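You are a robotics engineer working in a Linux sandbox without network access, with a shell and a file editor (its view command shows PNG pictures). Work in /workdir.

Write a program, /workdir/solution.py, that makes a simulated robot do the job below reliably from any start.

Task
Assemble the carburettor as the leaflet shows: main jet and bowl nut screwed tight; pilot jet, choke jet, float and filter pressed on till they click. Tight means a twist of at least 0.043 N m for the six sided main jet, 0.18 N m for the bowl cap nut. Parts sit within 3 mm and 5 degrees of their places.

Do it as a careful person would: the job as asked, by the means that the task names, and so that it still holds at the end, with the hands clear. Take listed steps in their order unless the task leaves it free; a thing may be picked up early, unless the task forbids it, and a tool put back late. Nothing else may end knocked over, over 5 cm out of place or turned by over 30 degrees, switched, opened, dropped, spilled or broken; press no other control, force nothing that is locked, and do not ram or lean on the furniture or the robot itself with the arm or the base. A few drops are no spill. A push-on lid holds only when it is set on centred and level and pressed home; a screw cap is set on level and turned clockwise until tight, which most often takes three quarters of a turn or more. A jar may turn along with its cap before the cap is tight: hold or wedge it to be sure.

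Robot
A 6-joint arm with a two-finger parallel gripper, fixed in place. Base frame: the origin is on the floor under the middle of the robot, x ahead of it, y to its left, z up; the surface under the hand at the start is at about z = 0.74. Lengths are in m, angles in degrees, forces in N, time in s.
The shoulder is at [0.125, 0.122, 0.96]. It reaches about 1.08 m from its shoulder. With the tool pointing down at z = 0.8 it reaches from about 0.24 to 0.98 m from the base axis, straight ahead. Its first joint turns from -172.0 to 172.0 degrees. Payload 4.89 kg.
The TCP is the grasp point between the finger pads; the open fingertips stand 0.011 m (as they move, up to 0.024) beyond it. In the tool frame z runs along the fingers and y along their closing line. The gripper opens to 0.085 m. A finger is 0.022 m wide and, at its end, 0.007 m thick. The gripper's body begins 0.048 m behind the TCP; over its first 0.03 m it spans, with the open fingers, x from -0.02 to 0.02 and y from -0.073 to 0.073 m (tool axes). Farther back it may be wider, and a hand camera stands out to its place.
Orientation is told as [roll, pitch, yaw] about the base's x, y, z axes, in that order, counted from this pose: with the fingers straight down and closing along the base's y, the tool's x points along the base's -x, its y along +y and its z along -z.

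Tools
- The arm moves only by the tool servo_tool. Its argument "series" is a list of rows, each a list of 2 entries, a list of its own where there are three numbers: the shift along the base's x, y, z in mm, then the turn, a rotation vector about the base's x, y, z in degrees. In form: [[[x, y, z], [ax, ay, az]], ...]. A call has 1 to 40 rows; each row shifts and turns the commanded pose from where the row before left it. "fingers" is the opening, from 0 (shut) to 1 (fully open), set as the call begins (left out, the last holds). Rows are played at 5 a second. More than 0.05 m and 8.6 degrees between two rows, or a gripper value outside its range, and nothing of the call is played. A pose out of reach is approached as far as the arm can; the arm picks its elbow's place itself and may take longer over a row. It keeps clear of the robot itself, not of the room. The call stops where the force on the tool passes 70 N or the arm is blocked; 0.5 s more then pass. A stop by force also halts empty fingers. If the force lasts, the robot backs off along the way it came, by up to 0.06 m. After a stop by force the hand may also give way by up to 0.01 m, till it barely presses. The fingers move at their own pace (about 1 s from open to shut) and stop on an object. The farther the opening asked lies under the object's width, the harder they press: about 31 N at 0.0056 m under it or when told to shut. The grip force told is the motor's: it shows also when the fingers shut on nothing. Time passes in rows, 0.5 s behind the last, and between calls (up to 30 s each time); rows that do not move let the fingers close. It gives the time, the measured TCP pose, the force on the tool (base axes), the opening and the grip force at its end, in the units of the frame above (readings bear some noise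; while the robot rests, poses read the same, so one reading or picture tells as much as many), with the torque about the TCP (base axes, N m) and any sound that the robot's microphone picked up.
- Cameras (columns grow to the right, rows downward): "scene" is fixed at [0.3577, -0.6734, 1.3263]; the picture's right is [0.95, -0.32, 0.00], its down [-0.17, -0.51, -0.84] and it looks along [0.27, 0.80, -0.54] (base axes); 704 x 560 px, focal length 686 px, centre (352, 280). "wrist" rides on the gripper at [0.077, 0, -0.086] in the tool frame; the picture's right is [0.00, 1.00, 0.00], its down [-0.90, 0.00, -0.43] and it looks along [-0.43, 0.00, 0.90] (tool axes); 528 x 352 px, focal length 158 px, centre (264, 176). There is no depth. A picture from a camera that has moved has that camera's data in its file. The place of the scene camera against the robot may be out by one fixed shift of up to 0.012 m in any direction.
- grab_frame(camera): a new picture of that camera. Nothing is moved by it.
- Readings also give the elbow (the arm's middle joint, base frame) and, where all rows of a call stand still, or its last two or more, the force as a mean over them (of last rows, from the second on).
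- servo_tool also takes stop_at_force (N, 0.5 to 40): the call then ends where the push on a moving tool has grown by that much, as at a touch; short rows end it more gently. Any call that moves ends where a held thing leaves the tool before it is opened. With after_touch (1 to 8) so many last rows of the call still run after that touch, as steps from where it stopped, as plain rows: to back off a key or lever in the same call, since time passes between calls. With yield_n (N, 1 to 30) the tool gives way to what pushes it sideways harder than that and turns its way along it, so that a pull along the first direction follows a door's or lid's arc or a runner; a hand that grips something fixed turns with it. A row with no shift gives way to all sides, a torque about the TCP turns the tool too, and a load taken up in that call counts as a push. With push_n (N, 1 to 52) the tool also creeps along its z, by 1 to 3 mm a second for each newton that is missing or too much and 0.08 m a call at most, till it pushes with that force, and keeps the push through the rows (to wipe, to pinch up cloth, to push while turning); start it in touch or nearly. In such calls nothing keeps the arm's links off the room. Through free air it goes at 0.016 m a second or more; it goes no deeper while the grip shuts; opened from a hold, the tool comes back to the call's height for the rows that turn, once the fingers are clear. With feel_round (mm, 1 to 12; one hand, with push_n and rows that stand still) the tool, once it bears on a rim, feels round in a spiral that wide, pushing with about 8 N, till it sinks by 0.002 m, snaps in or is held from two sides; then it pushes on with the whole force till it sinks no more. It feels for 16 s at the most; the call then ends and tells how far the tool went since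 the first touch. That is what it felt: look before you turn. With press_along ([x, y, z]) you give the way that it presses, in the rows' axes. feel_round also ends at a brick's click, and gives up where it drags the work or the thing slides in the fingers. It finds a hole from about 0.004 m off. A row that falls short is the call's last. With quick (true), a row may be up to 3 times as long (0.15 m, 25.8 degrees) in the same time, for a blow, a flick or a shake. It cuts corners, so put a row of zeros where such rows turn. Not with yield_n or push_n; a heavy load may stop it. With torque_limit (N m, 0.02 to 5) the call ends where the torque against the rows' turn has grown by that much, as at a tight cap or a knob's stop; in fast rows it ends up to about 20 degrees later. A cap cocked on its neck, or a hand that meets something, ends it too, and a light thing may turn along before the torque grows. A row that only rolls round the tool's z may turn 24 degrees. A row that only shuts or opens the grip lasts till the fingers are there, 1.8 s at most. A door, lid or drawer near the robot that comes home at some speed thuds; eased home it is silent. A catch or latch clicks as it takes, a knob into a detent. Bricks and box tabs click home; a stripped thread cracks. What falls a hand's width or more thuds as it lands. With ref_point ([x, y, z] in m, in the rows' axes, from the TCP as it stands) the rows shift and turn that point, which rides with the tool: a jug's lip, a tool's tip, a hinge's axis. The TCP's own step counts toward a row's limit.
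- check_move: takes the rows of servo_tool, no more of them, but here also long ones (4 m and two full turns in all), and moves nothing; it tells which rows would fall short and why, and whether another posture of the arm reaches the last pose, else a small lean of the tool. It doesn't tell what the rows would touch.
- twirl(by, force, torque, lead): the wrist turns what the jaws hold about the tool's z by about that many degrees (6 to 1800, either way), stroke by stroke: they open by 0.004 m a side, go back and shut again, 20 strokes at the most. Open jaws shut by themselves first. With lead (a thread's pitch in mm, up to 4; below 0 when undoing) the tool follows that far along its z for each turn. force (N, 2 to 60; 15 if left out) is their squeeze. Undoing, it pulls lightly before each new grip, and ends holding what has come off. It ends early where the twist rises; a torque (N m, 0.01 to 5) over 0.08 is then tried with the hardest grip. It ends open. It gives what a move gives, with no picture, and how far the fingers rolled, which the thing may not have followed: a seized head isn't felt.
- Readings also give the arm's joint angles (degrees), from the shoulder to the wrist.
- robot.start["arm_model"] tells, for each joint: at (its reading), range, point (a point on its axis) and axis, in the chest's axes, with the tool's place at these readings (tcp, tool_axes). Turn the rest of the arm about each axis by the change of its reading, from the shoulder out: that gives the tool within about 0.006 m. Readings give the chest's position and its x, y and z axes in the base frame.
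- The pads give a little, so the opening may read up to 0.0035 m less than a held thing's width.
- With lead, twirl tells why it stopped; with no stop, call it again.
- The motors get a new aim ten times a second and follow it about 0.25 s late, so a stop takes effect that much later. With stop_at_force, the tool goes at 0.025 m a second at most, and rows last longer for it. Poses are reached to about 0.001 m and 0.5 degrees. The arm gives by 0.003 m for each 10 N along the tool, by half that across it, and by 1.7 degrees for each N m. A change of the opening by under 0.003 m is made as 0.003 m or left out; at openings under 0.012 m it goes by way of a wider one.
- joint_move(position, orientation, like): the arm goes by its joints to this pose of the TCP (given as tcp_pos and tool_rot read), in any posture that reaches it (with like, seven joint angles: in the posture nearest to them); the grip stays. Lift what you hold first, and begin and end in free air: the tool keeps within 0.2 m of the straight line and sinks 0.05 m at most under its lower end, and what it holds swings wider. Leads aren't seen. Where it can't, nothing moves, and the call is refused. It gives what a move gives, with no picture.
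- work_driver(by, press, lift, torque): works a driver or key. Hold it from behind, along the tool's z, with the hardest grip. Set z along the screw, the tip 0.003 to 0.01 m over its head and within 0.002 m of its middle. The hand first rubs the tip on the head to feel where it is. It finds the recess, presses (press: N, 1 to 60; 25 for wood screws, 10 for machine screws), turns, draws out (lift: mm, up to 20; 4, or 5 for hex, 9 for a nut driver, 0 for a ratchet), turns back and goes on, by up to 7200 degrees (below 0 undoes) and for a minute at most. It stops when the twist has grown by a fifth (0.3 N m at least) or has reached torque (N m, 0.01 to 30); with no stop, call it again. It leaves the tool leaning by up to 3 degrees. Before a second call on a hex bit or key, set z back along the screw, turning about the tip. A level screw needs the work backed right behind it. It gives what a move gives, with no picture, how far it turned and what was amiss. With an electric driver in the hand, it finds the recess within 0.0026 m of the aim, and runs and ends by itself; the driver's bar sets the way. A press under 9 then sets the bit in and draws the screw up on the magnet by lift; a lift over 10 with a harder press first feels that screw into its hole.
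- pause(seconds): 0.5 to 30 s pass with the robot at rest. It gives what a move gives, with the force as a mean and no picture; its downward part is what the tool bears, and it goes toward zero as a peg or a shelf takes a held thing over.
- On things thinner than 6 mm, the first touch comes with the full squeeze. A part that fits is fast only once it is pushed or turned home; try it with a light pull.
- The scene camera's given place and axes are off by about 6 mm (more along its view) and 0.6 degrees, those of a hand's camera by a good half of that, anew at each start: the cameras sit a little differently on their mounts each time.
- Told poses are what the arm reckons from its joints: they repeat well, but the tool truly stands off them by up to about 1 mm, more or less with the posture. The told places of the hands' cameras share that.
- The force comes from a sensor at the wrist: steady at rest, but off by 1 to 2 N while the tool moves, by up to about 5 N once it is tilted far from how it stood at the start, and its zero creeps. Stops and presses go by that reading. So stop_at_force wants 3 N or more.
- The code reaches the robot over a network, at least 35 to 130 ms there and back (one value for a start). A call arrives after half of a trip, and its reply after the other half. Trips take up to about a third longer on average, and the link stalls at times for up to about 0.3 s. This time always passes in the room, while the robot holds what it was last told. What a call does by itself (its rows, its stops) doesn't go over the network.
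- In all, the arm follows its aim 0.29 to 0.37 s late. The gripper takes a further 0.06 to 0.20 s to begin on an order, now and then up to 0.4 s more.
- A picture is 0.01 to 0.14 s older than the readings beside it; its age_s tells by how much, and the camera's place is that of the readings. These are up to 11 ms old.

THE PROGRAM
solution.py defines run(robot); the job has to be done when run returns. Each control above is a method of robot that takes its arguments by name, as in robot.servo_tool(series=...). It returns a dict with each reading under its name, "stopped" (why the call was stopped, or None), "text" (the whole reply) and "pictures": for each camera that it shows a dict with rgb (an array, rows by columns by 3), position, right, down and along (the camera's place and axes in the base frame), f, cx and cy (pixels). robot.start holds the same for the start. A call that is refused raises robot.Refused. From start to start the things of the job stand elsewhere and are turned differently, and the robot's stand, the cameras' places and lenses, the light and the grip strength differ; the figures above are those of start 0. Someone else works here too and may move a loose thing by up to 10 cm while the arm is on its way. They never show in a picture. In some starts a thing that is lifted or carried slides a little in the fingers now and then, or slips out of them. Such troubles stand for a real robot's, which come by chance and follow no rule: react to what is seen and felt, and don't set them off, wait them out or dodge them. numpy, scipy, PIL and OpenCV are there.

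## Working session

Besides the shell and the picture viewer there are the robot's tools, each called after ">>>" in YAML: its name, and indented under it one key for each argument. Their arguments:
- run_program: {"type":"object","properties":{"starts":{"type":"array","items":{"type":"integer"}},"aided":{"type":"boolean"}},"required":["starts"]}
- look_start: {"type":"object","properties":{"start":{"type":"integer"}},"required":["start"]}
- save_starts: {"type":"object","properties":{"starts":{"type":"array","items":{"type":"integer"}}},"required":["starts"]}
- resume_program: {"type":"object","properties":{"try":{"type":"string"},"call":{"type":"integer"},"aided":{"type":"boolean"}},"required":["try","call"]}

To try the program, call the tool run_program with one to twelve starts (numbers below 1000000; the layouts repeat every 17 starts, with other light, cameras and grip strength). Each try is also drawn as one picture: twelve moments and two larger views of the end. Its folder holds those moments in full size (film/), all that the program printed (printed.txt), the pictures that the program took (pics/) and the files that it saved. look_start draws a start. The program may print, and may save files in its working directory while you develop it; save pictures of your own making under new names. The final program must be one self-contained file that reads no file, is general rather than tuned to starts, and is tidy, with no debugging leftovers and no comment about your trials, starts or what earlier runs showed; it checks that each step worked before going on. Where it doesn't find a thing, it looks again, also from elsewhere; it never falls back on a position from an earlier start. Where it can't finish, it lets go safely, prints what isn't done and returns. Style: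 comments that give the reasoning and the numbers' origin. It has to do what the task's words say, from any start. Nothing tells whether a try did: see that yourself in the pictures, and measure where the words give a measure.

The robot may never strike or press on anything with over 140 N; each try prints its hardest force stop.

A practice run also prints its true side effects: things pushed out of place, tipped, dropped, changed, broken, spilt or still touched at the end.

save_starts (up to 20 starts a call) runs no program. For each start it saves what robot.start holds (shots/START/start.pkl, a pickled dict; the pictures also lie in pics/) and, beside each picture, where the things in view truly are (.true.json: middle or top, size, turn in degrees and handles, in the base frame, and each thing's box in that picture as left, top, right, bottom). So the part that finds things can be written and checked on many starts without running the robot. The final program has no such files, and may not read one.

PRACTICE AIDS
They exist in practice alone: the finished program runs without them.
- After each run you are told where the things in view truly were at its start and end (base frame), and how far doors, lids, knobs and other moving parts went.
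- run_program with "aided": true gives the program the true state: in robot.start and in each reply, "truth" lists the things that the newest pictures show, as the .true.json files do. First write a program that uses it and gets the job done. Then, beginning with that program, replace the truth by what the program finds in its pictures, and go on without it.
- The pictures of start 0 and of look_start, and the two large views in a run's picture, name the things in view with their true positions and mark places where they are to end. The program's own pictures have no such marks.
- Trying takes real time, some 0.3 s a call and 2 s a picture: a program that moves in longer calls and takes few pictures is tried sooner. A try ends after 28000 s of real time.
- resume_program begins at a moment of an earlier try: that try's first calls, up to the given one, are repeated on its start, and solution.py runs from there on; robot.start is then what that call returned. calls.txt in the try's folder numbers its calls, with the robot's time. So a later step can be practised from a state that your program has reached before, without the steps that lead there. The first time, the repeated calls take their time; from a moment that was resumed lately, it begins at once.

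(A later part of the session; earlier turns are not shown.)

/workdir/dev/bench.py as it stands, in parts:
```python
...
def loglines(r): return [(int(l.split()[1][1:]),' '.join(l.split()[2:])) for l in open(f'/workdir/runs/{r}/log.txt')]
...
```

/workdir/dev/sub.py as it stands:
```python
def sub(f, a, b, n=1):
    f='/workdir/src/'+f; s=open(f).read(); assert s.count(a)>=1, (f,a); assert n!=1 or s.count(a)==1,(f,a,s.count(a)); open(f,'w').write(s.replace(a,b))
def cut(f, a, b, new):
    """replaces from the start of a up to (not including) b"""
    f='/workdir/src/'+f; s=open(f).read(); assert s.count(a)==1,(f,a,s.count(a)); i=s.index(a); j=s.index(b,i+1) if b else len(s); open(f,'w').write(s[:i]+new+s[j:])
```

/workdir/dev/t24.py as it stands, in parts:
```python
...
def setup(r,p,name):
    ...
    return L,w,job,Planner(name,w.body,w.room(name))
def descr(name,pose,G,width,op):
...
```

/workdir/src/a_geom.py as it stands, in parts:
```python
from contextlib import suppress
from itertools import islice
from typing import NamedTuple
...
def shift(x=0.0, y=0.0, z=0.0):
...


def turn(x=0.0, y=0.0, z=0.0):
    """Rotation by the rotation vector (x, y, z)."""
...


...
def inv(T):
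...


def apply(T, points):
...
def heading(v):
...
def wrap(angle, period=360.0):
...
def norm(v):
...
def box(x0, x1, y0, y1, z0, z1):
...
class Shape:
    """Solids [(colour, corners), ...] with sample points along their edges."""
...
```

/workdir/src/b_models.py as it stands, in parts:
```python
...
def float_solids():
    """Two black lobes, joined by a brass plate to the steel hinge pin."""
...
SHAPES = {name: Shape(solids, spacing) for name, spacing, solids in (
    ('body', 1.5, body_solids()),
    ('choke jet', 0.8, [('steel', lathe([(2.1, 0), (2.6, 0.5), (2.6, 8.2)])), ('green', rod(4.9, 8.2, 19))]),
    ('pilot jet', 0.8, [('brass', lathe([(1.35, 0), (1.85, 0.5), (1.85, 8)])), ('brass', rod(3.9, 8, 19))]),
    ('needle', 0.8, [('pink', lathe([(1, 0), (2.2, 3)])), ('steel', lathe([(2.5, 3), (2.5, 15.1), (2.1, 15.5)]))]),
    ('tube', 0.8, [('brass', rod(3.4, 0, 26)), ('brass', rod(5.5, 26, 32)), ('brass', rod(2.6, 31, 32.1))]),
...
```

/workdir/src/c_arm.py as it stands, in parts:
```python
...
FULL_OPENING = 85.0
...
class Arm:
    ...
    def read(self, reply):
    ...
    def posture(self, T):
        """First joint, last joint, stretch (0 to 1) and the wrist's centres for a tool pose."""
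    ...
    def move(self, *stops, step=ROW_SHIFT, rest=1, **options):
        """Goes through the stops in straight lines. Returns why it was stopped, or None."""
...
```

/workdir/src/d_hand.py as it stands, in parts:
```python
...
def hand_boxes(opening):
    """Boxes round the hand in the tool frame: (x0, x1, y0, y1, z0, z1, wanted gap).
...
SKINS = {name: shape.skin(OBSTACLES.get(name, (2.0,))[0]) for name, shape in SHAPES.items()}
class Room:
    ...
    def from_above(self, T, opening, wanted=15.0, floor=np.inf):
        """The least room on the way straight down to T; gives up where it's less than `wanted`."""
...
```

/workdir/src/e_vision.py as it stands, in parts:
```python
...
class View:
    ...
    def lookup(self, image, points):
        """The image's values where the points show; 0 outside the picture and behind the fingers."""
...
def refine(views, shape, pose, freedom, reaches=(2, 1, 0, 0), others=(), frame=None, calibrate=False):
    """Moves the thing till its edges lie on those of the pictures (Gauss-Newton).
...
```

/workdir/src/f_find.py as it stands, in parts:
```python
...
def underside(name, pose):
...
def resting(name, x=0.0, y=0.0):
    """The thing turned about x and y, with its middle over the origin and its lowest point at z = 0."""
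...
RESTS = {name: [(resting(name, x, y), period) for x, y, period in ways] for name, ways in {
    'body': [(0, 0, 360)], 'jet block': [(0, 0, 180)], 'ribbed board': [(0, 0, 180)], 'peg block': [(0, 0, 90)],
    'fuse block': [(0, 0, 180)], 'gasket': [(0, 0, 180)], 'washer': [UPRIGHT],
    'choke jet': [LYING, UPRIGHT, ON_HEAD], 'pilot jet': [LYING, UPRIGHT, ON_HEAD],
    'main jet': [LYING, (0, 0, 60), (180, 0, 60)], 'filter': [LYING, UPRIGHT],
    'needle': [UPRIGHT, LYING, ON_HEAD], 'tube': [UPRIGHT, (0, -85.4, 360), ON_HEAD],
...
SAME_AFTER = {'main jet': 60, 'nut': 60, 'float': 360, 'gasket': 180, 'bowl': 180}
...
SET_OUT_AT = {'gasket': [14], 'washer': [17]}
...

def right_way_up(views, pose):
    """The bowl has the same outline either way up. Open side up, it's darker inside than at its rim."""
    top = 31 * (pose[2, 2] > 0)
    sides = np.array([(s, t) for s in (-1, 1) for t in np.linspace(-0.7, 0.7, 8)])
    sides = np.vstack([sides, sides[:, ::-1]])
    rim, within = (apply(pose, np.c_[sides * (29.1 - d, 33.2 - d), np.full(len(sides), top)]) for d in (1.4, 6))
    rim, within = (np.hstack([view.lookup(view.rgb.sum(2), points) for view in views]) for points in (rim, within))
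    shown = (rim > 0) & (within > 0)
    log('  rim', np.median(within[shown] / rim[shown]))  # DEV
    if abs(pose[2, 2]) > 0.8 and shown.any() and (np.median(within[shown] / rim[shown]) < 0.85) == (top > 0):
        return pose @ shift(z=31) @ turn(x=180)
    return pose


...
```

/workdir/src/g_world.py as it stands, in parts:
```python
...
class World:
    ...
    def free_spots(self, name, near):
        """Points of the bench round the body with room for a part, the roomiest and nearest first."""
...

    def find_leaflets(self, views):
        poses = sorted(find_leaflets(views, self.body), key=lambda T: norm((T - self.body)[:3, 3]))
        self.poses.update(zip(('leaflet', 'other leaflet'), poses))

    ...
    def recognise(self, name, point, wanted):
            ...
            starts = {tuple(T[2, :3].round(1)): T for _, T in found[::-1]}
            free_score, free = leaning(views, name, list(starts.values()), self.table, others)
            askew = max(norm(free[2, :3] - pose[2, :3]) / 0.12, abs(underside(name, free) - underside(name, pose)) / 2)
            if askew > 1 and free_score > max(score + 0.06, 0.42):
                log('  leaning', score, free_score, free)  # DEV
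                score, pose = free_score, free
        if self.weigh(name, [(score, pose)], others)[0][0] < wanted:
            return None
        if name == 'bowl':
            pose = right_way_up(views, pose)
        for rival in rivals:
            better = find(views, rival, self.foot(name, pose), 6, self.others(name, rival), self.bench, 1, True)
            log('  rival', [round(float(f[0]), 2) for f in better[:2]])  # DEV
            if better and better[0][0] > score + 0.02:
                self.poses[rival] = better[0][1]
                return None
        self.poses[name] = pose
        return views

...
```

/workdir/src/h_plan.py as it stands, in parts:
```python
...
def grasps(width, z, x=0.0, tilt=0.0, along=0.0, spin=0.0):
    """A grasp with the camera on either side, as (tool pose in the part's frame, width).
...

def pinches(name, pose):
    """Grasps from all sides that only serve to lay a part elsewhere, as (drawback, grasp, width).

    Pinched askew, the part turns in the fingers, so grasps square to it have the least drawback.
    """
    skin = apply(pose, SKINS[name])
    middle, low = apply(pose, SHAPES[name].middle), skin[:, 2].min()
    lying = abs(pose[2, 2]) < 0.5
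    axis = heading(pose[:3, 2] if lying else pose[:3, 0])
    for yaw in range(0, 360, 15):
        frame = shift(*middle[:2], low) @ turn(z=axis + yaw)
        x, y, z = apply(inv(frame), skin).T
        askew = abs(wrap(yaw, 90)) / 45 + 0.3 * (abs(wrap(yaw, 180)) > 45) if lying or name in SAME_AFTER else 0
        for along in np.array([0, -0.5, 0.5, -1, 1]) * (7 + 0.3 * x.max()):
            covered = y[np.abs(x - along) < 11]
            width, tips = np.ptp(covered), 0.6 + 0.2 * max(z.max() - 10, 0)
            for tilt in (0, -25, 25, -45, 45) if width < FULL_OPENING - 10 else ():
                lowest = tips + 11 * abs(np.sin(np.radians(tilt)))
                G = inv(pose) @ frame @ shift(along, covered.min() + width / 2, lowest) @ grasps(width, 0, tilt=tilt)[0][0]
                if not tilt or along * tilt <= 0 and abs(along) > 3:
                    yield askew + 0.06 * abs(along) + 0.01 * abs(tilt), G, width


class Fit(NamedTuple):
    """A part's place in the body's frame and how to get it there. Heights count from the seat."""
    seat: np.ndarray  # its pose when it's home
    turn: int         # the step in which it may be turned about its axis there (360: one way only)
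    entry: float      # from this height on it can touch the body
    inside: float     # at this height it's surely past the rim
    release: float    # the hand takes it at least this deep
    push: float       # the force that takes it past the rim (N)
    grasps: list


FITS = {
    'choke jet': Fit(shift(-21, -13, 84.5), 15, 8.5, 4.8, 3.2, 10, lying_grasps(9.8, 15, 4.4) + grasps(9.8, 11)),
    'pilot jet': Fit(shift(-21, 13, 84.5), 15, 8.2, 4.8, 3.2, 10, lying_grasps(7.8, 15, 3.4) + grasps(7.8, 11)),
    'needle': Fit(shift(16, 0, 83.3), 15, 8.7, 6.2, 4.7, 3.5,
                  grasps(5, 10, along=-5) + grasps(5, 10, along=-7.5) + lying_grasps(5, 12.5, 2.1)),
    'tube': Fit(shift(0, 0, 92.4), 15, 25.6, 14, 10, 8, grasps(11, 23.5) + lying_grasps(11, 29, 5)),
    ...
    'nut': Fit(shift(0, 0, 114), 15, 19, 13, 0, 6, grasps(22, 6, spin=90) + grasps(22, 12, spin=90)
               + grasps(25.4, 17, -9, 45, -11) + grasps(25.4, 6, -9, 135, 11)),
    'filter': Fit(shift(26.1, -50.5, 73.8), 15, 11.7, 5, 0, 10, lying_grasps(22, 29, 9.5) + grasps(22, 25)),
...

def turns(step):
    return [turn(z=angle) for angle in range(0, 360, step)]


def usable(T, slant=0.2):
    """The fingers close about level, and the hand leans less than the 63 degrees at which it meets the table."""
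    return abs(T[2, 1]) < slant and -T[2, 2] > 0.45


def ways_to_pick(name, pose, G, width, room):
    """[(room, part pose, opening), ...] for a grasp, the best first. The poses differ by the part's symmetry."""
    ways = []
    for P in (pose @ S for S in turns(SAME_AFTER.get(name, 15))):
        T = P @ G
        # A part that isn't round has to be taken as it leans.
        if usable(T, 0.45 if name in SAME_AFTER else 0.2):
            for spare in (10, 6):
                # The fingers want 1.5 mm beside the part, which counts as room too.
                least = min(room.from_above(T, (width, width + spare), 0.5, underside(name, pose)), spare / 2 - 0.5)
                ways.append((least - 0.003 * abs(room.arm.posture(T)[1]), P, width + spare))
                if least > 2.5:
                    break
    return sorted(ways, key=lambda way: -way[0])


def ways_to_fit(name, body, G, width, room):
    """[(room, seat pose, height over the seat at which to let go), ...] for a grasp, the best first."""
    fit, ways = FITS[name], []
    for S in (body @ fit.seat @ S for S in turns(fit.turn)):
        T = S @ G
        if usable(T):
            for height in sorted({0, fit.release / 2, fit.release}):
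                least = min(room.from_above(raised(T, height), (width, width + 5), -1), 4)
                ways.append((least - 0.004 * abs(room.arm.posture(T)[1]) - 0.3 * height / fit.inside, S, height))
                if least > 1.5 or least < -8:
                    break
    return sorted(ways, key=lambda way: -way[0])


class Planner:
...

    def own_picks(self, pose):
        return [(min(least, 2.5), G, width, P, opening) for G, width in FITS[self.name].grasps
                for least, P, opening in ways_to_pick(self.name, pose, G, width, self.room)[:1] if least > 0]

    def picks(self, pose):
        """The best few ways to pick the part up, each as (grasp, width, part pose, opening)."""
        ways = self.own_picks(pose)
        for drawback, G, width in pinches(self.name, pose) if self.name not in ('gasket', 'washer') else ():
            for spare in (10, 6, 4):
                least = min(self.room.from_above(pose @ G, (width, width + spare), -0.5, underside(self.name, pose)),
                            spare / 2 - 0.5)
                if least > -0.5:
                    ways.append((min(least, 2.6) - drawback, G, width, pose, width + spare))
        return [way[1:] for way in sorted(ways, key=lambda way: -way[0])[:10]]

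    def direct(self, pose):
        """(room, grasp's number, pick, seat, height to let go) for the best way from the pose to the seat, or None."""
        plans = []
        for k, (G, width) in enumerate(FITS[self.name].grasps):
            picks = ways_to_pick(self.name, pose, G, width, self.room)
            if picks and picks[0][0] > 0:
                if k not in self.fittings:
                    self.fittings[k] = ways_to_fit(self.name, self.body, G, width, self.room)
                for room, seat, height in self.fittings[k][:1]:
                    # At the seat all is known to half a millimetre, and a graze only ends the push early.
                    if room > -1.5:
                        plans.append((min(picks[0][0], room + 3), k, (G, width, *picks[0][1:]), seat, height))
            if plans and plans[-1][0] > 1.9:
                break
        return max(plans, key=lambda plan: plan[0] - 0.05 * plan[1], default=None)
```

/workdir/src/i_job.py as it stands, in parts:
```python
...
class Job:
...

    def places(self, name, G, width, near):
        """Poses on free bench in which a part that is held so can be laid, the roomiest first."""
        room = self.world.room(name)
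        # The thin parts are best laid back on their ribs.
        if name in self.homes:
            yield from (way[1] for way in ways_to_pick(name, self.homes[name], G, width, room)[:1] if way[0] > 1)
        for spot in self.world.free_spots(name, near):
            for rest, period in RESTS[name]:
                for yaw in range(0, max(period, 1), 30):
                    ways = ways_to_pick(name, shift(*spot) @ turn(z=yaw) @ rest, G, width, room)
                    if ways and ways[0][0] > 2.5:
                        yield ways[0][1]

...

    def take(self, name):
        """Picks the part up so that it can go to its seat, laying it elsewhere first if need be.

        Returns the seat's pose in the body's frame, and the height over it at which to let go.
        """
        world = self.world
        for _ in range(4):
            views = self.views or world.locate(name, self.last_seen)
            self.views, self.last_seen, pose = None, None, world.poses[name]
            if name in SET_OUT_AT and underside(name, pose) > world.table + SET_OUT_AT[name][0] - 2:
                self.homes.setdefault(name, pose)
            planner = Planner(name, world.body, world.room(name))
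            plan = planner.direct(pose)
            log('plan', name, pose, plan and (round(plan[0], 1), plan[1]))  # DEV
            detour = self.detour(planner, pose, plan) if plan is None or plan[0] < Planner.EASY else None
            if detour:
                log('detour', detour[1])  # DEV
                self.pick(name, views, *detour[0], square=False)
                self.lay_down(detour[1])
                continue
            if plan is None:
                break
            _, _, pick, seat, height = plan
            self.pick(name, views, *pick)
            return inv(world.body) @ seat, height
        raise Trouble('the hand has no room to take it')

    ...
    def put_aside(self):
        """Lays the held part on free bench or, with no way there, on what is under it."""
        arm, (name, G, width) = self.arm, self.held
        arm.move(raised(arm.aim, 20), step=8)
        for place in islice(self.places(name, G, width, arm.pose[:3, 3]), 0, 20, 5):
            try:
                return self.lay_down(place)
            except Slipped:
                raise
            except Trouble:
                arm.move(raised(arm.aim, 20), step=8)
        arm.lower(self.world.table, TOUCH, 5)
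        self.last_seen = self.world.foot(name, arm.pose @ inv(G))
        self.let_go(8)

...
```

```bash
cd /workdir && cat dev/sub.py && python3 - <<'E'
import sys; sys.path.insert(0,'dev')
from sub import sub, cut
cut('src/h_plan.py','def pinches(name, pose):','class Fit(NamedTuple):','''def pinches(name, pose):
    """Grasps from all sides that only serve to lay a part elsewhere, as (drawback, grasp, width).

    Pinched askew or off its middle, the part turns in the fingers: that is the drawback.
    """
    shape = SHAPES[name]
    skin, middle = apply(pose, np.vstack([SKINS[name], shape.points])), apply(pose, shape.middle)
    low, height = skin[:, 2].min(), np.ptp(skin[:, 2])
    lying = abs(pose[2, 2]) < 0.5
    axis = heading(pose[:3, 2] if lying else pose[:3, 0])
    square = 90 if lying else {60: 60, 180: 90, 360: 90}.get(SAME_AFTER.get(name), 15)
    for yaw in range(0, 360, 15):
        frame = shift(*middle[:2], low + 0.3 + 0.2 * max(height - 10, 0)) @ turn(z=axis + yaw)
        reach = apply(inv(frame), skin)[:, 0].max()
        askew = abs(wrap(yaw - 90, square)) / 45 + 0.3 * (lying and abs(wrap(yaw, 180)) > 45)
        for tilt, step in product((0, -25, 25, -45, 45), (0, -0.5, 0.5, -1, 1)):
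            # The pads' lowest point, which is a corner if they are tilted, moves along the part.
            along = step * (0.5 * reach + 7 * (tilt == 0))
            tips = frame @ shift(along) @ turn(y=tilt) @ shift(-11 * np.sign(tilt))
            x, y, z = apply(inv(tips), skin).T
            covered, firm = y[(np.abs(x) < 11) & (z > 0)], (np.abs(x) < 9.5) & (z > 2.5)
            # The flat of the pads has to meet the part before their bevel does, and the palm must clear it.
            if firm.any() and np.ptp(y[firm]) > max(np.ptp(covered) - 0.3, 0.6 * np.ptp(y)) and z.max() < 58:
                width = np.ptp(covered)
                off = norm(apply(inv(tips), middle)[::2] - (x[firm].mean(), z[firm].mean())) / shape.radius
                if width < FULL_OPENING - 10:
                    G = inv(pose) @ tips @ shift(y=covered.min() + width / 2) @ grasps(width, 0)[0][0]
                    yield askew + off + 0.02 * abs(along) + 0.01 * abs(tilt), G, width


''')
sub('src/h_plan.py','''def turns(step):
    return [turn(z=angle) for angle in range(0, 360, step)]
''','''@cache
def turns(step):
    return [turn(z=angle) for angle in range(0, 360, step)]
''')
sub('src/h_plan.py','''def ways_to_pick(name''','''def rollovers(name, pose):
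    """How often the part has to be rolled onto another side before one of its own grasps takes it."""
    return round(1 - pose[2, 2]) if name in ('float', 'bowl') else int(pose[2, 2] < -0.8)


def can_lay(name, rest, G, width):
    """Whether a hand that holds the part so can lay it in this way on a bare table."""
    pad = box(*hand_boxes(width)[0, :6])
    return any(usable(T, 0.45 if name in SAME_AFTER else 0.2) and apply(T, pad)[:, 2].min() > -0.8
               for T in (rest @ S @ G for S in turns(SAME_AFTER.get(name, 15))))


def ways_to_pick(name''')
cut('src/h_plan.py','    def own_picks(self, pose):','    def direct(self, pose):','''    def picks(self, pose):
        """All ways to pick the part up, as (merit, (grasp, width, part pose, opening))."""
        name = self.name
        for G, width in FITS[name].grasps:
            for least, P, opening in ways_to_pick(name, pose, G, width, self.room)[:1]:
                if least > 0:
                    yield min(least, 2.5), (G, width, P, opening)
        for drawback, G, width in pinches(name, pose) if name not in SET_OUT_AT else ():
            least, opening = room_to_grasp(self.room, pose @ G, width, underside(name, pose), (10, 6, 4), -0.5)
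            if least > -0.5:
                yield min(least, 2.6) - drawback, (G, width, pose, opening)

    def moves(self, pose):
        """[(pick, way of resting), ...] to lay the part anew, those that leave the least to do first."""
        name, rests = self.name, RESTS[self.name]
        # A small part on its head is leant over by 60 degrees: let go, it topples.
        if rollovers(name, pose) and name not in ('float', 'bowl'):
            rests = rests + [(resting(name, x=120), 360), (resting(name, y=-120), 360)]
        moves = [(merit - 5 * rollovers(name, rest[0]), pick, rest) for merit, pick in self.picks(pose)
                 for rest in rests if can_lay(name, rest[0], *pick[:2])]
        return [move[1:] for move in sorted(moves, key=lambda move: -move[0])]

''')
cut('src/h_plan.py','def ways_to_pick(name','def ways_to_fit(','''def room_to_grasp(room, T, width, floor, spares=(10, 6), wanted=0.5):
    """The room on the way down to a part, and the opening that gives it."""
    best = -np.inf, None
    for spare in spares:
        # The gap between the fingers and the part counts as room too.
        least = min(room.from_above(T, (width, width + spare), wanted, floor), spare / 2 - 0.5)
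        if least > best[0]:
            best = least, width + spare
        if least > 2.5:
            break
    return best


def ways_to_pick(name, pose, G, width, room):
    """[(room, part pose, opening), ...] for a grasp, the best first. The poses differ by the part's symmetry."""
    ways = []
    for P in (pose @ S for S in turns(SAME_AFTER.get(name, 15))):
        if usable(P @ G, name):
            least, opening = room_to_grasp(room, P @ G, width, underside(name, pose))
            ways.append((least - 0.003 * abs(room.arm.posture(P @ G)[1]), P, opening))
    return sorted(ways, key=lambda way: -way[0])


''')
sub('src/h_plan.py','''def usable(T, slant=0.2):
    """The fingers close about level, and the hand leans less than the 63 degrees at which it meets the table."""
    return abs(T[2, 1]) < slant and -T[2, 2] > 0.45
''','''def usable(T, name):
    """The fingers close about level, and the hand leans less than the 63 degrees at which it meets the table.

    A part that isn't round has to be taken as it leans, so there they may slant more.
    """
    return abs(T[2, 1]) < (0.45 if name in SAME_AFTER else 0.2) and -T[2, 2] > 0.45
''')
sub('src/h_plan.py','usable(T, 0.45 if name in SAME_AFTER else 0.2) and','usable(T, name) and')
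sub('src/h_plan.py','        if usable(T):','        if usable(T, name):')
sub('src/h_plan.py',''' + grasps(25.4, 17, -9, 45, -11) + grasps(25.4, 6, -9, 135, 11)),''',''' + grasps(25.4, 17, -9, 45, -11)),''') if 0 else None
s=open('src/h_plan.py').read().replace(" + grasps(25.4, 6, -9, 135, 11))",")"); open('src/h_plan.py','w').write(s)
sub('src/a_geom.py','from itertools import islice','from functools import cache\nfrom itertools import islice, product')
cut('src/i_job.py','    def places(self, name','    def take(self, name):','''    def places(self, name, G, width, near, rests):
        """Poses on free bench in which a part that is held so can be laid, the roomiest first."""
        room = self.world.room(name)
        # The thin parts are best laid back on their ribs.
        if name in self.homes:
            yield from (way[1] for way in ways_to_pick(name, self.homes[name], G, width, room)[:1] if way[0] > 1)
        for spot, (rest, period) in product(self.world.free_spots(name, near), rests):
            for yaw in range(0, max(period, 1), 30):
                ways = ways_to_pick(name, shift(*spot) @ turn(z=yaw) @ rest, G, width, room)
                if ways and ways[0][0] > 2.5:
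                    yield ways[0][1]

    def detour(self, planner, pose, plan):
        """A way to pick the part up, and a place to lay it from which it is easier to take."""
        first = None
        for k, (pick, rest) in enumerate(planner.moves(pose)[:60]):
            for place in islice(self.places(planner.name, *pick[:2], pose[:3, 3], [rest]), 24):
                # It won't lie there just as planned.
                nearly = (shift(*place[:3, 3] + (d, d, 0)) @ turn(z=2 * d) @ shift(*-place[:3, 3]) @ place
                          for d in (0, -3, 3))
                if all((planner.direct(T) or [0])[0] > (plan[0] + 0.7 if plan else 0) for T in nearly):
                    return pick, place
                first = first or (pick, place)
            if first and k > 8:
                break
        # It may take more than one move.
        return None if plan else first

''')
sub('src/i_job.py','self.places(name, G, width, arm.pose[:3, 3])','self.places(name, G, width, arm.pose[:3, 3], RESTS[name])')
sub('src/i_job.py','for _ in range(4):\n            views = self.views','for _ in range(6):\n            views = self.views')
cut('src/f_find.py','def right_way_up(','def find_leaflets(','''def bowl_is_upright(views, pose):
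    """The bowl has the same outline either way up. Open side up, it's darker inside than at its rim."""
    sides = np.array([(s, t) for s in (-1, 1) for t in np.linspace(-0.7, 0.7, 8)])
    sides = np.vstack([sides, sides[:, ::-1]])
    rim, within = (apply(pose, np.c_[sides * (29.1 - d, 33.2 - d), np.full(len(sides), 31)]) for d in (1.4, 6))
    rim, within = (np.hstack([view.lookup(view.rgb.sum(2), points) for view in views]) for points in (rim, within))
    shown = (rim > 0) & (within > 0)
    log('  rim', np.median(within[shown] / rim[shown]))  # DEV
    return not shown.any() or np.median(within[shown] / rim[shown]) > 0.85


def float_is_upright(views, pose, others):
    """Only its hinge tells: it stands 2.9 mm over the middle of the lobes, or as much under it.

    The fit of its height comes out about 1 mm low.
    """
    lobes, hinge = Shape(float_solids()[:2]), Shape(float_solids()[2:])
    midway = pose @ shift(z=-2.9)
    seen = refine(views, hinge, midway, (2, 2, 5, 0, 0, 2), (3, 2, 1, 0), others + [(lobes, pose)])
    log('  hinge', seen[2, 3] - midway[2, 3])  # DEV
    return seen[2, 3] - midway[2, 3] > -1.2


def right_way_up(views, name, pose, others):
    """The pose of a bowl or float that lies flat, turned over if a closer look says so."""
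    if name not in ('bowl', 'float') or abs(pose[2, 2]) < 0.8:
        return pose
    turned = pose @ shift(z=2 * SHAPES[name].middle[2]) @ turn(y=180)
    up, down = (pose, turned) if pose[2, 2] > 0 else (turned, pose)
    upright = bowl_is_upright(views, up) if name == 'bowl' else float_is_upright(views, up, others)
    return up if upright else down


''')
sub('src/g_world.py','''        if name == 'bowl':
            pose = right_way_up(views, pose)
''','''        pose = right_way_up(views, name, pose, others)
''')
E
cd dev; cat > t27.py <<'E'
exec(open('/workdir/dev/t24.py').read().split("if __name__")[0].split('\n',1)[1].join(['exec(open("/workdir/dev/bench.py").read().split("if __name"+"__")[0])\n','']))
def show(r,p,name):
    L,w,job,pl=setup(r,p,name); pose=w.poses[name]
    for k in range(4):
        t=time.time(); plan=pl.direct(pose)
        if plan and plan[0]>=1: print('   direct',plan[:2]); break
        d=job.detour(pl,pose,plan)
        if not d: print('   none'); break
        pick,place=d; T=place@pick[0]
        print(r,p,name,'tilt %.0f'%tilt(pose),descr(name,pick[2],pick[0],pick[1],pick[3]),'-> tilt %.0f hand %.0f'%(tilt(place),180-tilt(T)),'%.0fs'%(time.time()-t))
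        pose=place
        if 110<tilt(pose)<130: break
for r,name in (('043_start27','main jet'),('043_start21','main jet'),('043_start27','float'),('043_start33','float'),('043_start33','bowl')):
    ps=[p for p,l in loglines(r) if l.startswith('plan '+name) and l.endswith('None')]
    for p in ps[:2]: show(r,p,name)
E
python3 t27.py
```

```text
def sub(f, a, b, n=1):
    f='/workdir/src/'+f; s=open(f).read(); assert s.count(a)>=1, (f,a); assert n!=1 or s.count(a)==1,(f,a,s.count(a)); open(f,'w').write(s.replace(a,b))
def cut(f, a, b, new):
    """replaces from the start of a up to (not including) b"""
    f='/workdir/src/'+f; s=open(f).read(); assert s.count(a)==1,(f,a,s.count(a)); i=s.index(a); j=s.index(b,i+1) if b else len(s); open(f,'w').write(s[:i]+new+s[j:])Traceback (most recent call last):
  File "<stdin>", line 3, in <module>
  File "/workdir/dev/sub.py", line 5, in cut
    f='/workdir/src/'+f; s=open(f).read(); assert s.count(a)==1,(f,a,s.count(a)); i=s.index(a); j=s.index(b,i+1) if b else len(s); open(f,'w').write(s[:i]+new+s[j:])
                           ~~~~^^^
FileNotFoundError: [Errno 2] No such file or directory: '/workdir/src/src/h_plan.py'
Traceback (most recent call last):
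  File "/workdir/dev/t27.py", line 1, in <module>
    exec(open('/workdir/dev/t24.py').read().split("if __name__")[0].split('\n',1)[1].join(['exec(open("/workdir/dev/bench.py").read().split("if __name"+"__")[0])\n','']))
         ~~~~~~~~~~~~~~~~~~~~~~~~~~~~~~~~~~~~~~~~~~~~~~~~~~~~~~~~~~~~~~~~~~~~~~~~^^^
IndexError: list index out of range
```

```bash
cd /workdir && sed -i "s#f='/workdir/src/'+f;#f='/workdir/src/'+f.replace('src/','');#" dev/sub.py && python3 - <<'E'
import sys; sys.path.insert(0,'dev')
from sub import sub, cut
cut('h_plan.py','def pinches(name, pose):','class Fit(NamedTuple):','''def pinches(name, pose):
    """Grasps from all sides that only serve to lay a part elsewhere, as (drawback, grasp, width).

    Pinched askew or off its middle, the part turns in the fingers: that is the drawback.
    """
    shape = SHAPES[name]
    skin, middle = apply(pose, np.vstack([SKINS[name], shape.points])), apply(pose, shape.middle)
    low, height = skin[:, 2].min(), np.ptp(skin[:, 2])
    lying = abs(pose[2, 2]) < 0.5
    axis = heading(pose[:3, 2] if lying else pose[:3, 0])
    square = 90 if lying else min(SAME_AFTER.get(name, 15), 90)
    for yaw in range(0, 360, 15):
        frame = shift(*middle[:2], low + 0.3 + 0.2 * max(height - 10, 0)) @ turn(z=axis + yaw)
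        reach = apply(inv(frame), skin)[:, 0].max()
        askew = abs(wrap(yaw - 90, square)) / 45 + 0.3 * (lying and abs(wrap(yaw, 180)) > 45)
        for tilt, step in product((0, -25, 25, -45, 45), (0, -0.5, 0.5, -1, 1)):
            # The pads' lowest point, which is a corner if they are tilted, moves along the part.
            along = step * (0.5 * reach + 7 * (tilt == 0))
            tips = frame @ shift(along) @ turn(y=tilt) @ shift(-11 * np.sign(tilt))
            x, y, z = apply(inv(tips), skin).T
            covered, firm = y[(np.abs(x) < 11) & (z > 0)], (np.abs(x) < 9.5) & (z > 2.5)
            # The flat of the pads has to meet the part before their bevel does, and the palm must clear it.
            if firm.any() and np.ptp(y[firm]) > max(np.ptp(covered) - 0.3, 0.6 * np.ptp(y)) and z.max() < 58:
                width = np.ptp(covered)
                off = norm(apply(inv(tips), middle)[::2] - (x[firm].mean(), z[firm].mean())) / shape.radius
                if width < FULL_OPENING - 10:
                    G = inv(pose) @ tips @ shift(y=covered.min() + width / 2) @ grasps(width, 0)[0][0]
                    yield askew + off + 0.02 * abs(along) + 0.01 * abs(tilt), G, width


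''')
sub('h_plan.py','''def turns(step):
''','''@cache
def turns(step):
''')
cut('h_plan.py','def usable(T','def ways_to_fit(','''def usable(T, name):
    """The fingers close about level, and the hand leans less than the 63 degrees at which it meets the table.

    A part that isn't round has to be taken as it leans, so there they may slant more.
    """
    return abs(T[2, 1]) < (0.45 if name in SAME_AFTER else 0.2) and -T[2, 2] > 0.45


def rollovers(name, pose):
    """How often the part has to be rolled onto another side before one of its own grasps takes it."""
    return round(1 - pose[2, 2]) if name in ('float', 'bowl') else int(pose[2, 2] < -0.8)


def can_lay(name, rest, G, width):
    """Whether a hand that holds the part so can lay it in this way on a bare table."""
    pad = box(*hand_boxes(width)[0, :6])
    return any(usable(T, name) and apply(T, pad)[:, 2].min() > -0.8
               for T in (rest @ S @ G for S in turns(SAME_AFTER.get(name, 15))))


def room_to_grasp(room, T, width, floor, spares=(10, 6), wanted=0.5):
    """The room on the way down to a part, and the opening that gives it."""
    best = -np.inf, None
    for spare in spares:
        # The gap between the fingers and the part counts as room too.
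        least = min(room.from_above(T, (width, width + spare), wanted, floor), spare / 2 - 0.5)
        if least > best[0]:
            best = least, width + spare
        if least > 2.5:
            break
    return best


def ways_to_pick(name, pose, G, width, room):
    """[(room, part pose, opening), ...] for a grasp, the best first. The poses differ by the part's symmetry."""
    ways = []
    for P in (pose @ S for S in turns(SAME_AFTER.get(name, 15))):
        if usable(P @ G, name):
            least, opening = room_to_grasp(room, P @ G, width, underside(name, pose))
            ways.append((least - 0.003 * abs(room.arm.posture(P @ G)[1]), P, opening))
    return sorted(ways, key=lambda way: -way[0])


''')
cut('h_plan.py','    def own_picks(self, pose):','    def direct(self, pose):','''    def picks(self, pose):
        """All ways to pick the part up, as (merit, (grasp, width, part pose, opening))."""
        name = self.name
        for G, width in FITS[name].grasps:
            for least, P, opening in ways_to_pick(name, pose, G, width, self.room)[:1]:
                if least > 0:
                    yield min(least, 2.5), (G, width, P, opening)
        for drawback, G, width in pinches(name, pose) if name not in SET_OUT_AT else ():
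            least, opening = room_to_grasp(self.room, pose @ G, width, underside(name, pose), (10, 6, 4), -0.5)
            if least > -0.5:
                yield min(least, 2.6) - drawback, (G, width, pose, opening)

    def moves(self, pose):
        """[(pick, way of resting), ...] to lay the part anew, those that leave the least to do first."""
        name, rests = self.name, RESTS[self.name]
        # A small part on its head is leant over by 60 degrees: let go, it topples.
        if rollovers(name, pose) and name not in ('float', 'bowl'):
            rests = rests + [(resting(name, x=120), 360), (resting(name, y=-120), 360)]
        moves = [(merit - 5 * rollovers(name, rest[0]), pick, rest) for merit, pick in self.picks(pose)
                 for rest in rests if can_lay(name, rest[0], *pick[:2])]
        return [move[1:] for move in sorted(moves, key=lambda move: -move[0])]

''')
sub('h_plan.py','        if usable(T):','        if usable(T, name):')
sub('h_plan.py'," + grasps(25.4, 6, -9, 135, 11))",")")
sub('a_geom.py','from itertools import islice','from functools import cache\nfrom itertools import islice, product')
cut('i_job.py','    def places(self, name','    def take(self, name):','''    def places(self, name, G, width, near, rests):
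        """Poses on free bench in which a part that is held so can be laid, the roomiest first."""
        room = self.world.room(name)
        # The thin parts are best laid back on their ribs.
        if name in self.homes:
            yield from (way[1] for way in ways_to_pick(name, self.homes[name], G, width, room)[:1] if way[0] > 1)
        for spot, (rest, period) in product(self.world.free_spots(name, near), rests):
            for yaw in range(0, max(period, 1), 30):
                ways = ways_to_pick(name, shift(*spot) @ turn(z=yaw) @ rest, G, width, room)
                if ways and ways[0][0] > 2.5:
                    yield ways[0][1]

    def detour(self, planner, pose, plan):
        """A way to pick the part up, and a place to lay it from which it is easier to take."""
        first = None
        for k, (pick, rest) in enumerate(planner.moves(pose)[:60]):
            for place in islice(self.places(planner.name, *pick[:2], pose[:3, 3], [rest]), 24):
                # It won't lie there just as planned.
                nearly = (shift(*place[:3, 3] + (d, d, 0)) @ turn(z=2 * d) @ shift(*-place[:3, 3]) @ place
                          for d in (0, -3, 3))
                if all((planner.direct(T) or [0])[0] > (plan[0] + 0.7 if plan else 0) for T in nearly):
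                    return pick, place
                first = first or (pick, place)
            if first and k > 8:
                break
        # It may take more than one move.
        return None if plan else first

''')
sub('i_job.py','self.places(name, G, width, arm.pose[:3, 3])','self.places(name, G, width, arm.pose[:3, 3], RESTS[name])')
sub('i_job.py','for _ in range(4):\n            views = self.views','for _ in range(6):\n            views = self.views')
cut('f_find.py','def right_way_up(','def find_leaflets(','''def bowl_is_upright(views, pose):
    """The bowl has the same outline either way up. Open side up, it's darker inside than at its rim."""
    sides = np.array([(s, t) for s in (-1, 1) for t in np.linspace(-0.7, 0.7, 8)])
    sides = np.vstack([sides, sides[:, ::-1]])
    rim, within = (apply(pose, np.c_[sides * (29.1 - d, 33.2 - d), np.full(len(sides), 31)]) for d in (1.4, 6))
    rim, within = (np.hstack([view.lookup(view.rgb.sum(2), points) for view in views]) for points in (rim, within))
    shown = (rim > 0) & (within > 0)
    log('  rim', np.median(within[shown] / rim[shown]))  # DEV
    return not shown.any() or np.median(within[shown] / rim[shown]) > 0.85


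def float_is_upright(views, pose, others):
    """Only its hinge tells: it stands 2.9 mm over the middle of the lobes, or as much under it.

    The fit of its height comes out about 1 mm low.
    """
    lobes, hinge = Shape(float_solids()[:2]), Shape(float_solids()[2:])
    midway = pose @ shift(z=-2.9)
    seen = refine(views, hinge, midway, (2, 2, 5, 0, 0, 2), (3, 2, 1, 0), others + [(lobes, pose)])
    log('  hinge', seen[2, 3] - midway[2, 3])  # DEV
    return seen[2, 3] - midway[2, 3] > -1.2


def right_way_up(views, name, pose, others):
    """The pose of a bowl or float that lies flat, turned over if a closer look says so."""
    if name not in ('bowl', 'float') or abs(pose[2, 2]) < 0.8:
        return pose
    turned = pose @ shift(z=2 * SHAPES[name].middle[2]) @ turn(y=180)
    up, down = (pose, turned) if pose[2, 2] > 0 else (turned, pose)
    upright = bowl_is_upright(views, up) if name == 'bowl' else float_is_upright(views, up, others)
    return up if upright else down


''')
sub('g_world.py','''        if name == 'bowl':
            pose = right_way_up(views, pose)
''','''        pose = right_way_up(views, name, pose, others)
''')
E
cd dev; sed -n '1,11p' t24.py | grep -v "^if __name__" > dbg.py; head -c 1500 dbg.py | tail -5; cat > t27.py <<'E'
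exec(open('/workdir/dev/dbg.py').read())
def show(r,p,name):
    L,w,job,pl=setup(r,p,name); pose=w.poses[name]
    for k in range(4):
        t=time.time(); plan=pl.direct(pose)
        if plan and plan[0]>=1: print('   direct',plan[:2]); break
        d=job.detour(pl,pose,plan)
        if not d: print('   none'); break
        pick,place=d; T=place@pick[0]
        print(r,p,name,'tilt %.0f'%tilt(pose),descr(name,pick[2],pick[0],pick[1],pick[3]),'-> tilt %.0f hand %.0f'%(tilt(place),180-tilt(T)),'%.0fs'%(time.time()-t))
        pose=place
        if 110<tilt(pose)<130: break
for r,name in (('043_start27','main jet'),('043_start21','main jet'),('043_start27','float'),('043_start33','float'),('043_start33','bowl')):
    ps=[p for p,l in loglines(r) if l.startswith('plan '+name) and l.endswith('None')]
    for p in ps[:2]: show(r,p,name)
E
sed -i '/^  for p in/d' dbg.py; python3 t27.py
```

```text
def descr(name,pose,G,width,op):
    T=pose@G; tip=apply(T,(0,0,fingertip(width))); mid=apply(pose,SHAPES[name].middle)
    loc=apply(inv(T),apply(pose,SHAPES[name].corners))
    return 'tilt %.0f closing-vs-axis %.0f w%.1f op%.0f part x %.1f..%.1f z-tip %.1f..%.1f'%(np.degrees(np.arccos(-T[2,2])),np.degrees(np.arccos(abs(G[2,1]))),width,op,loc[:,0].min(),loc[:,0].max(),loc[:,2].min()-fingertip(width),loc[:,2].max()-fingertip(width))
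  for p in (120,123,129):
043_start27 120 main jet tilt 90 tilt 25 closing-vs-axis 90 w10.3 op20 part x -14.4..-0.2 z-tip -7.9..3.6 -> tilt 90 hand 25 17s
   direct (np.float64(3.0105740706611384), 0)
043_start27 123 main jet tilt 90 tilt 45 closing-vs-axis 90 w10.3 op20 part x -14.0..-0.4 z-tip -8.9..4.7 -> tilt 90 hand 45 16s
   direct (np.float64(3.0105740706611384), 0)
043_start21 97 main jet tilt 180 tilt nan closing-vs-axis 90 w8.9 op19 part x -9.9..0.4 z-tip -11.8..0.8 -> tilt 120 hand 60 21s
043_start21 101 main jet tilt 180 tilt 0 closing-vs-axis 90 w8.9 op19 part x -9.9..0.4 z-tip -11.8..0.8 -> tilt 120 hand 60 25s
043_start27 181 float tilt 180 tilt 45 closing-vs-axis 90 w39.6 op50 part x -23.4..19.6 z-tip -22.7..20.3 -> tilt 90 hand 45 5s
043_start27 181 float tilt 90 tilt 0 closing-vs-axis 90 w39.6 op50 part x -9.3..9.3 z-tip -37.4..7.2 -> tilt 90 hand 0 2s
043_start27 181 float tilt 90 tilt 0 closing-vs-axis 90 w39.6 op50 part x -9.3..9.3 z-tip -37.4..7.2 -> tilt 90 hand 0 2s
043_start27 181 float tilt 90 tilt 0 closing-vs-axis 90 w39.6 op50 part x -9.3..9.3 z-tip -37.4..7.2 -> tilt 90 hand 0 2s
043_start27 197 float tilt 180 tilt 45 closing-vs-axis 90 w39.6 op50 part x -27.3..15.6 z-tip -26.6..16.3 -> tilt 90 hand 45 4s
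043_start27 197 float tilt 90 tilt 0 closing-vs-axis 90 w39.6 op50 part x -9.3..9.3 z-tip -37.4..7.2 -> tilt 90 hand 0 3s
043_start27 197 float tilt 90 tilt 0 closing-vs-axis 90 w39.6 op50 part x -9.3..9.3 z-tip -37.4..7.2 -> tilt 90 hand 0 3s
043_start27 197 float tilt 90 tilt 0 closing-vs-axis 90 w39.6 op50 part x -9.3..9.3 z-tip -37.4..7.2 -> tilt 90 hand 0 3s
043_start33 122 float tilt 0 tilt 0 closing-vs-axis 90 w46.0 op56 part x -21.5..18.1 z-tip -14.6..4.0 -> tilt 0 hand 0 4s
   direct (np.float64(4.185604554911471), 0)
043_start33 134 float tilt 90 tilt 0 closing-vs-axis nan w18.6 op29 part x -19.8..19.8 z-tip -37.4..7.2 -> tilt 90 hand 0 14s
043_start33 134 float tilt 90 tilt 0 closing-vs-axis 90 w39.6 op50 part x -9.3..9.3 z-tip -37.4..7.2 -> tilt 90 hand 0 8s
043_start33 134 float tilt 90 tilt 0 closing-vs-axis 90 w39.6 op50 part x -9.3..9.3 z-tip -37.4..7.2 -> tilt 90 hand 0 8s
043_start33 134 float tilt 90 tilt 0 closing-vs-axis 90 w39.6 op50 part x -9.3..9.3 z-tip -37.4..7.2 -> tilt 90 hand 0 8s
043_start33 361 bowl tilt 180 tilt 45 closing-vs-axis 90 w58.2 op68 part x -37.6..31.3 z-tip -42.3..26.6 -> tilt 90 hand 45 6s
043_start33 361 bowl tilt 90 tilt nan closing-vs-axis 90 w58.2 op68 part x -15.6..15.6 z-tip -54.8..11.6 -> tilt 90 hand 0 6s
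043_start33 361 bowl tilt 90 tilt 45 closing-vs-axis 90 w58.2 op68 part x -38.8..30.1 z-tip -49.7..19.2 -> tilt 0 hand 45 2s
   direct (np.float64(4.311891228647945), 0)
043_start33 369 bowl tilt 180 tilt 45 closing-vs-axis 90 w58.2 op68 part x -31.3..37.6 z-tip -42.3..26.6 -> tilt 90 hand 45 5s
043_start33 369 bowl tilt 90 tilt 0 closing-vs-axis 90 w58.2 op68 part x -15.6..15.5 z-tip -54.8..11.6 -> tilt 90 hand 0 4s
043_start33 369 bowl tilt 90 tilt 45 closing-vs-axis 90 w58.2 op68 part x -38.8..30.1 z-tip -49.7..19.2 -> tilt 0 hand 45 2s
   direct (np.float64(4.311891228647945), 0)<string>:9: RuntimeWarning: invalid value encountered in arccos
```

```bash
cd /workdir && python3 - <<'E'
import sys; sys.path.insert(0,'dev')
from sub import sub, cut
sub('h_plan.py','''        for tilt, step in product((0, -25, 25, -45, 45), (0, -0.5, 0.5, -1, 1)):
            # The pads' lowest point, which is a corner if they are tilted, moves along the part.
            along = step * (0.5 * reach + 7 * (tilt == 0))
''','''        for tilt, step in product((0, -25, 25, -45, 45), np.linspace(-1, 1, 7)):
            # The pads' lowest point, which is a corner if they are tilted, moves along the part.
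            along = step * (min(reach, 11) if tilt else 0.5 * reach + 7)
''')
cut('i_job.py','''                # It won't lie there just as planned.''','''                    return pick, place''','''                if planner.eases(place, plan[0] + 0.7 if plan else 0):
''')
sub('i_job.py','''        # It may take more than one move.
''','''        # With no way to take it as it lies, any move is worth a try.
''')
open('src/h_plan.py','a').write('''
    def eases(self, place, wanted):
        """Whether the part can go on from this place: to its seat with the wanted room, or else rolled over again."""
        left = rollovers(self.name, place)
        if left:
            return not wanted and any(rollovers(self.name, rest[0]) < left for _, rest in self.moves(place)[:1])
        # It won't lie there just as planned.
        nearly = (shift(*place[:3, 3] + (d, d, 0)) @ turn(z=2 * d) @ shift(*-place[:3, 3]) @ place for d in (0, -3, 3))
        return all((self.direct(T) or [0])[0] > wanted for T in nearly)
''')
E
cd dev; sed -i 's/np.arccos(-T\[2,2\])/np.arccos(min(-T[2,2],1))/; s/np.arccos(abs(G\[2,1\]))/np.arccos(min(abs(G[2,1]),1))/' dbg.py; python3 t27.py
```

```text
043_start27 120 main jet tilt 90 tilt 25 closing-vs-axis 90 w10.3 op20 part x -13.9..0.3 z-tip -7.6..3.8 -> tilt 90 hand 25 21s
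   direct (np.float64(3.0105740706611384), 0)
043_start27 123 main jet tilt 90 tilt 25 closing-vs-axis 90 w10.3 op20 part x -12.0..2.2 z-tip -6.8..4.7 -> tilt 90 hand 25 24s
   direct (np.float64(3.0105740706611384), 0)
043_start21 97 main jet tilt 180 tilt 0 closing-vs-axis 90 w8.9 op19 part x -11.5..-1.2 z-tip -11.8..0.8 -> tilt 120 hand 60 43s
043_start21 101 main jet tilt 180 tilt 0 closing-vs-axis 90 w8.9 op19 part x -11.5..-1.2 z-tip -11.8..0.8 -> tilt 120 hand 60 56s
043_start27 181 float tilt 180 tilt 45 closing-vs-axis 90 w39.6 op50 part x -24.8..18.2 z-tip -24.1..18.9 -> tilt 90 hand 45 9s
043_start27 181 float tilt 90 tilt 45 closing-vs-axis 90 w39.6 op50 part x -17.4..25.5 z-tip -27.8..15.2 -> tilt 0 hand 45 2s
   direct (np.float64(4.070286480079812), 0)
043_start27 197 float tilt 180 tilt 45 closing-vs-axis 90 w39.6 op50 part x -27.3..15.6 z-tip -26.6..16.3 -> tilt 90 hand 45 3s
043_start27 197 float tilt 90 tilt 45 closing-vs-axis 90 w39.6 op50 part x -17.4..25.5 z-tip -27.8..15.2 -> tilt 0 hand 45 2s
   direct (np.float64(4.117566229624668), 0)
043_start33 122 float tilt 0 tilt 0 closing-vs-axis 90 w46.0 op56 part x -21.5..18.1 z-tip -14.6..4.0 -> tilt 0 hand 0 6s
   direct (np.float64(4.185604554911471), 0)
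043_start33 134 float tilt 90 tilt 45 closing-vs-axis 90 w39.6 op44 part x -17.4..25.5 z-tip -27.8..15.2 -> tilt 0 hand 45 18s
   direct (np.float64(4.185604554911471), 0)
043_start33 361 bowl tilt 180 tilt 45 closing-vs-axis 90 w58.2 op68 part x -37.6..31.3 z-tip -42.3..26.6 -> tilt 90 hand 45 13s
043_start33 361 bowl tilt 90 tilt 0 closing-vs-axis 90 w58.2 op68 part x -15.5..15.6 z-tip -54.8..11.6 -> tilt 90 hand 0 7s
043_start33 361 bowl tilt 90 tilt 45 closing-vs-axis 90 w58.2 op68 part x -38.8..30.1 z-tip -49.7..19.2 -> tilt 0 hand 45 3s
   direct (np.float64(4.311891228647945), 0)
043_start33 369 bowl tilt 180 tilt 45 closing-vs-axis 90 w58.2 op68 part x -31.3..37.6 z-tip -42.3..26.6 -> tilt 90 hand 45 6s
043_start33 369 bowl tilt 90 tilt 0 closing-vs-axis 90 w58.2 op68 part x -15.5..15.6 z-tip -54.8..11.6 -> tilt 90 hand 0 7s
043_start33 369 bowl tilt 90 tilt 45 closing-vs-axis 90 w58.2 op68 part x -38.8..30.1 z-tip -49.7..19.2 -> tilt 0 hand 45 3s
   direct (np.float64(4.311891228647945), 0)
```

```bash
cd /workdir; cd dev; cat > t28.py <<'E'
exec(open('/workdir/dev/dbg.py').read())
name='bowl'; L,w,job,pl=setup('043_start33',361,name); pose=w.poses[name]
for step in range(2):
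    M=pl.moves(pose); print(len(M),'moves at',(inv(w.body)@pose)[:3,3])
    for pick,rest in M[:6]:
        P=list(islice(job.places(name,*pick[:2],pose[:3,3],[rest]),24))
        print('  ',descr(name,pick[2],pick[0],pick[1],pick[3]),'rest %.0f'%tilt(rest[0]),len(P),[pl.eases(p,0) for p in P[:3]])
    pick,pose=job.detour(pl,pose,None)
E
python3 t28.py
```

```text
137 moves at [  60.83 -131.69   31.  ]
   tilt 45 closing-vs-axis 90 w58.2 op68 part x -37.6..31.3 z-tip -42.3..26.6 rest 90 24 [False, False, True]
   tilt 45 closing-vs-axis 90 w58.2 op68 part x -31.3..37.6 z-tip -42.3..26.6 rest 90 24 [False, True, True]
   tilt 45 closing-vs-axis 90 w66.4 op76 part x -34.7..28.4 z-tip -39.4..23.7 rest 90 24 [False, True, True]
   tilt 45 closing-vs-axis 90 w66.4 op76 part x -28.4..34.7 z-tip -39.4..23.7 rest 90 24 [False, True, True]
   tilt 45 closing-vs-axis 90 w58.2 op68 part x -40.2..28.7 z-tip -44.9..24.0 rest 90 24 [False, False, True]
   tilt 45 closing-vs-axis 90 w58.2 op68 part x -28.7..40.2 z-tip -44.9..24.0 rest 90 24 [False, True, True]
188 moves at [  46.52 -167.75   33.2 ]
   tilt 45 closing-vs-axis 75 w64.2 op74 part x -40.0..36.5 z-tip -56.1..20.4 rest 0 0 []
   tilt 45 closing-vs-axis 75 w64.2 op74 part x -42.6..33.9 z-tip -53.5..23.0 rest 0 0 []
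   tilt 45 closing-vs-axis 75 w64.2 op74 part x -45.2..31.3 z-tip -50.9..25.6 rest 0 0 []
   tilt 0 closing-vs-axis 90 w58.2 op68 part x -15.5..15.6 z-tip -54.8..11.6 rest 90 24 [True, True, False]
   tilt 0 closing-vs-axis 90 w58.2 op68 part x -15.6..15.5 z-tip -54.8..11.6 rest 90 24 [True, True, False]
   tilt 0 closing-vs-axis 90 w58.2 op68 part x -20.5..10.6 z-tip -54.8..11.6 rest 90 24 [True, True, False]
```

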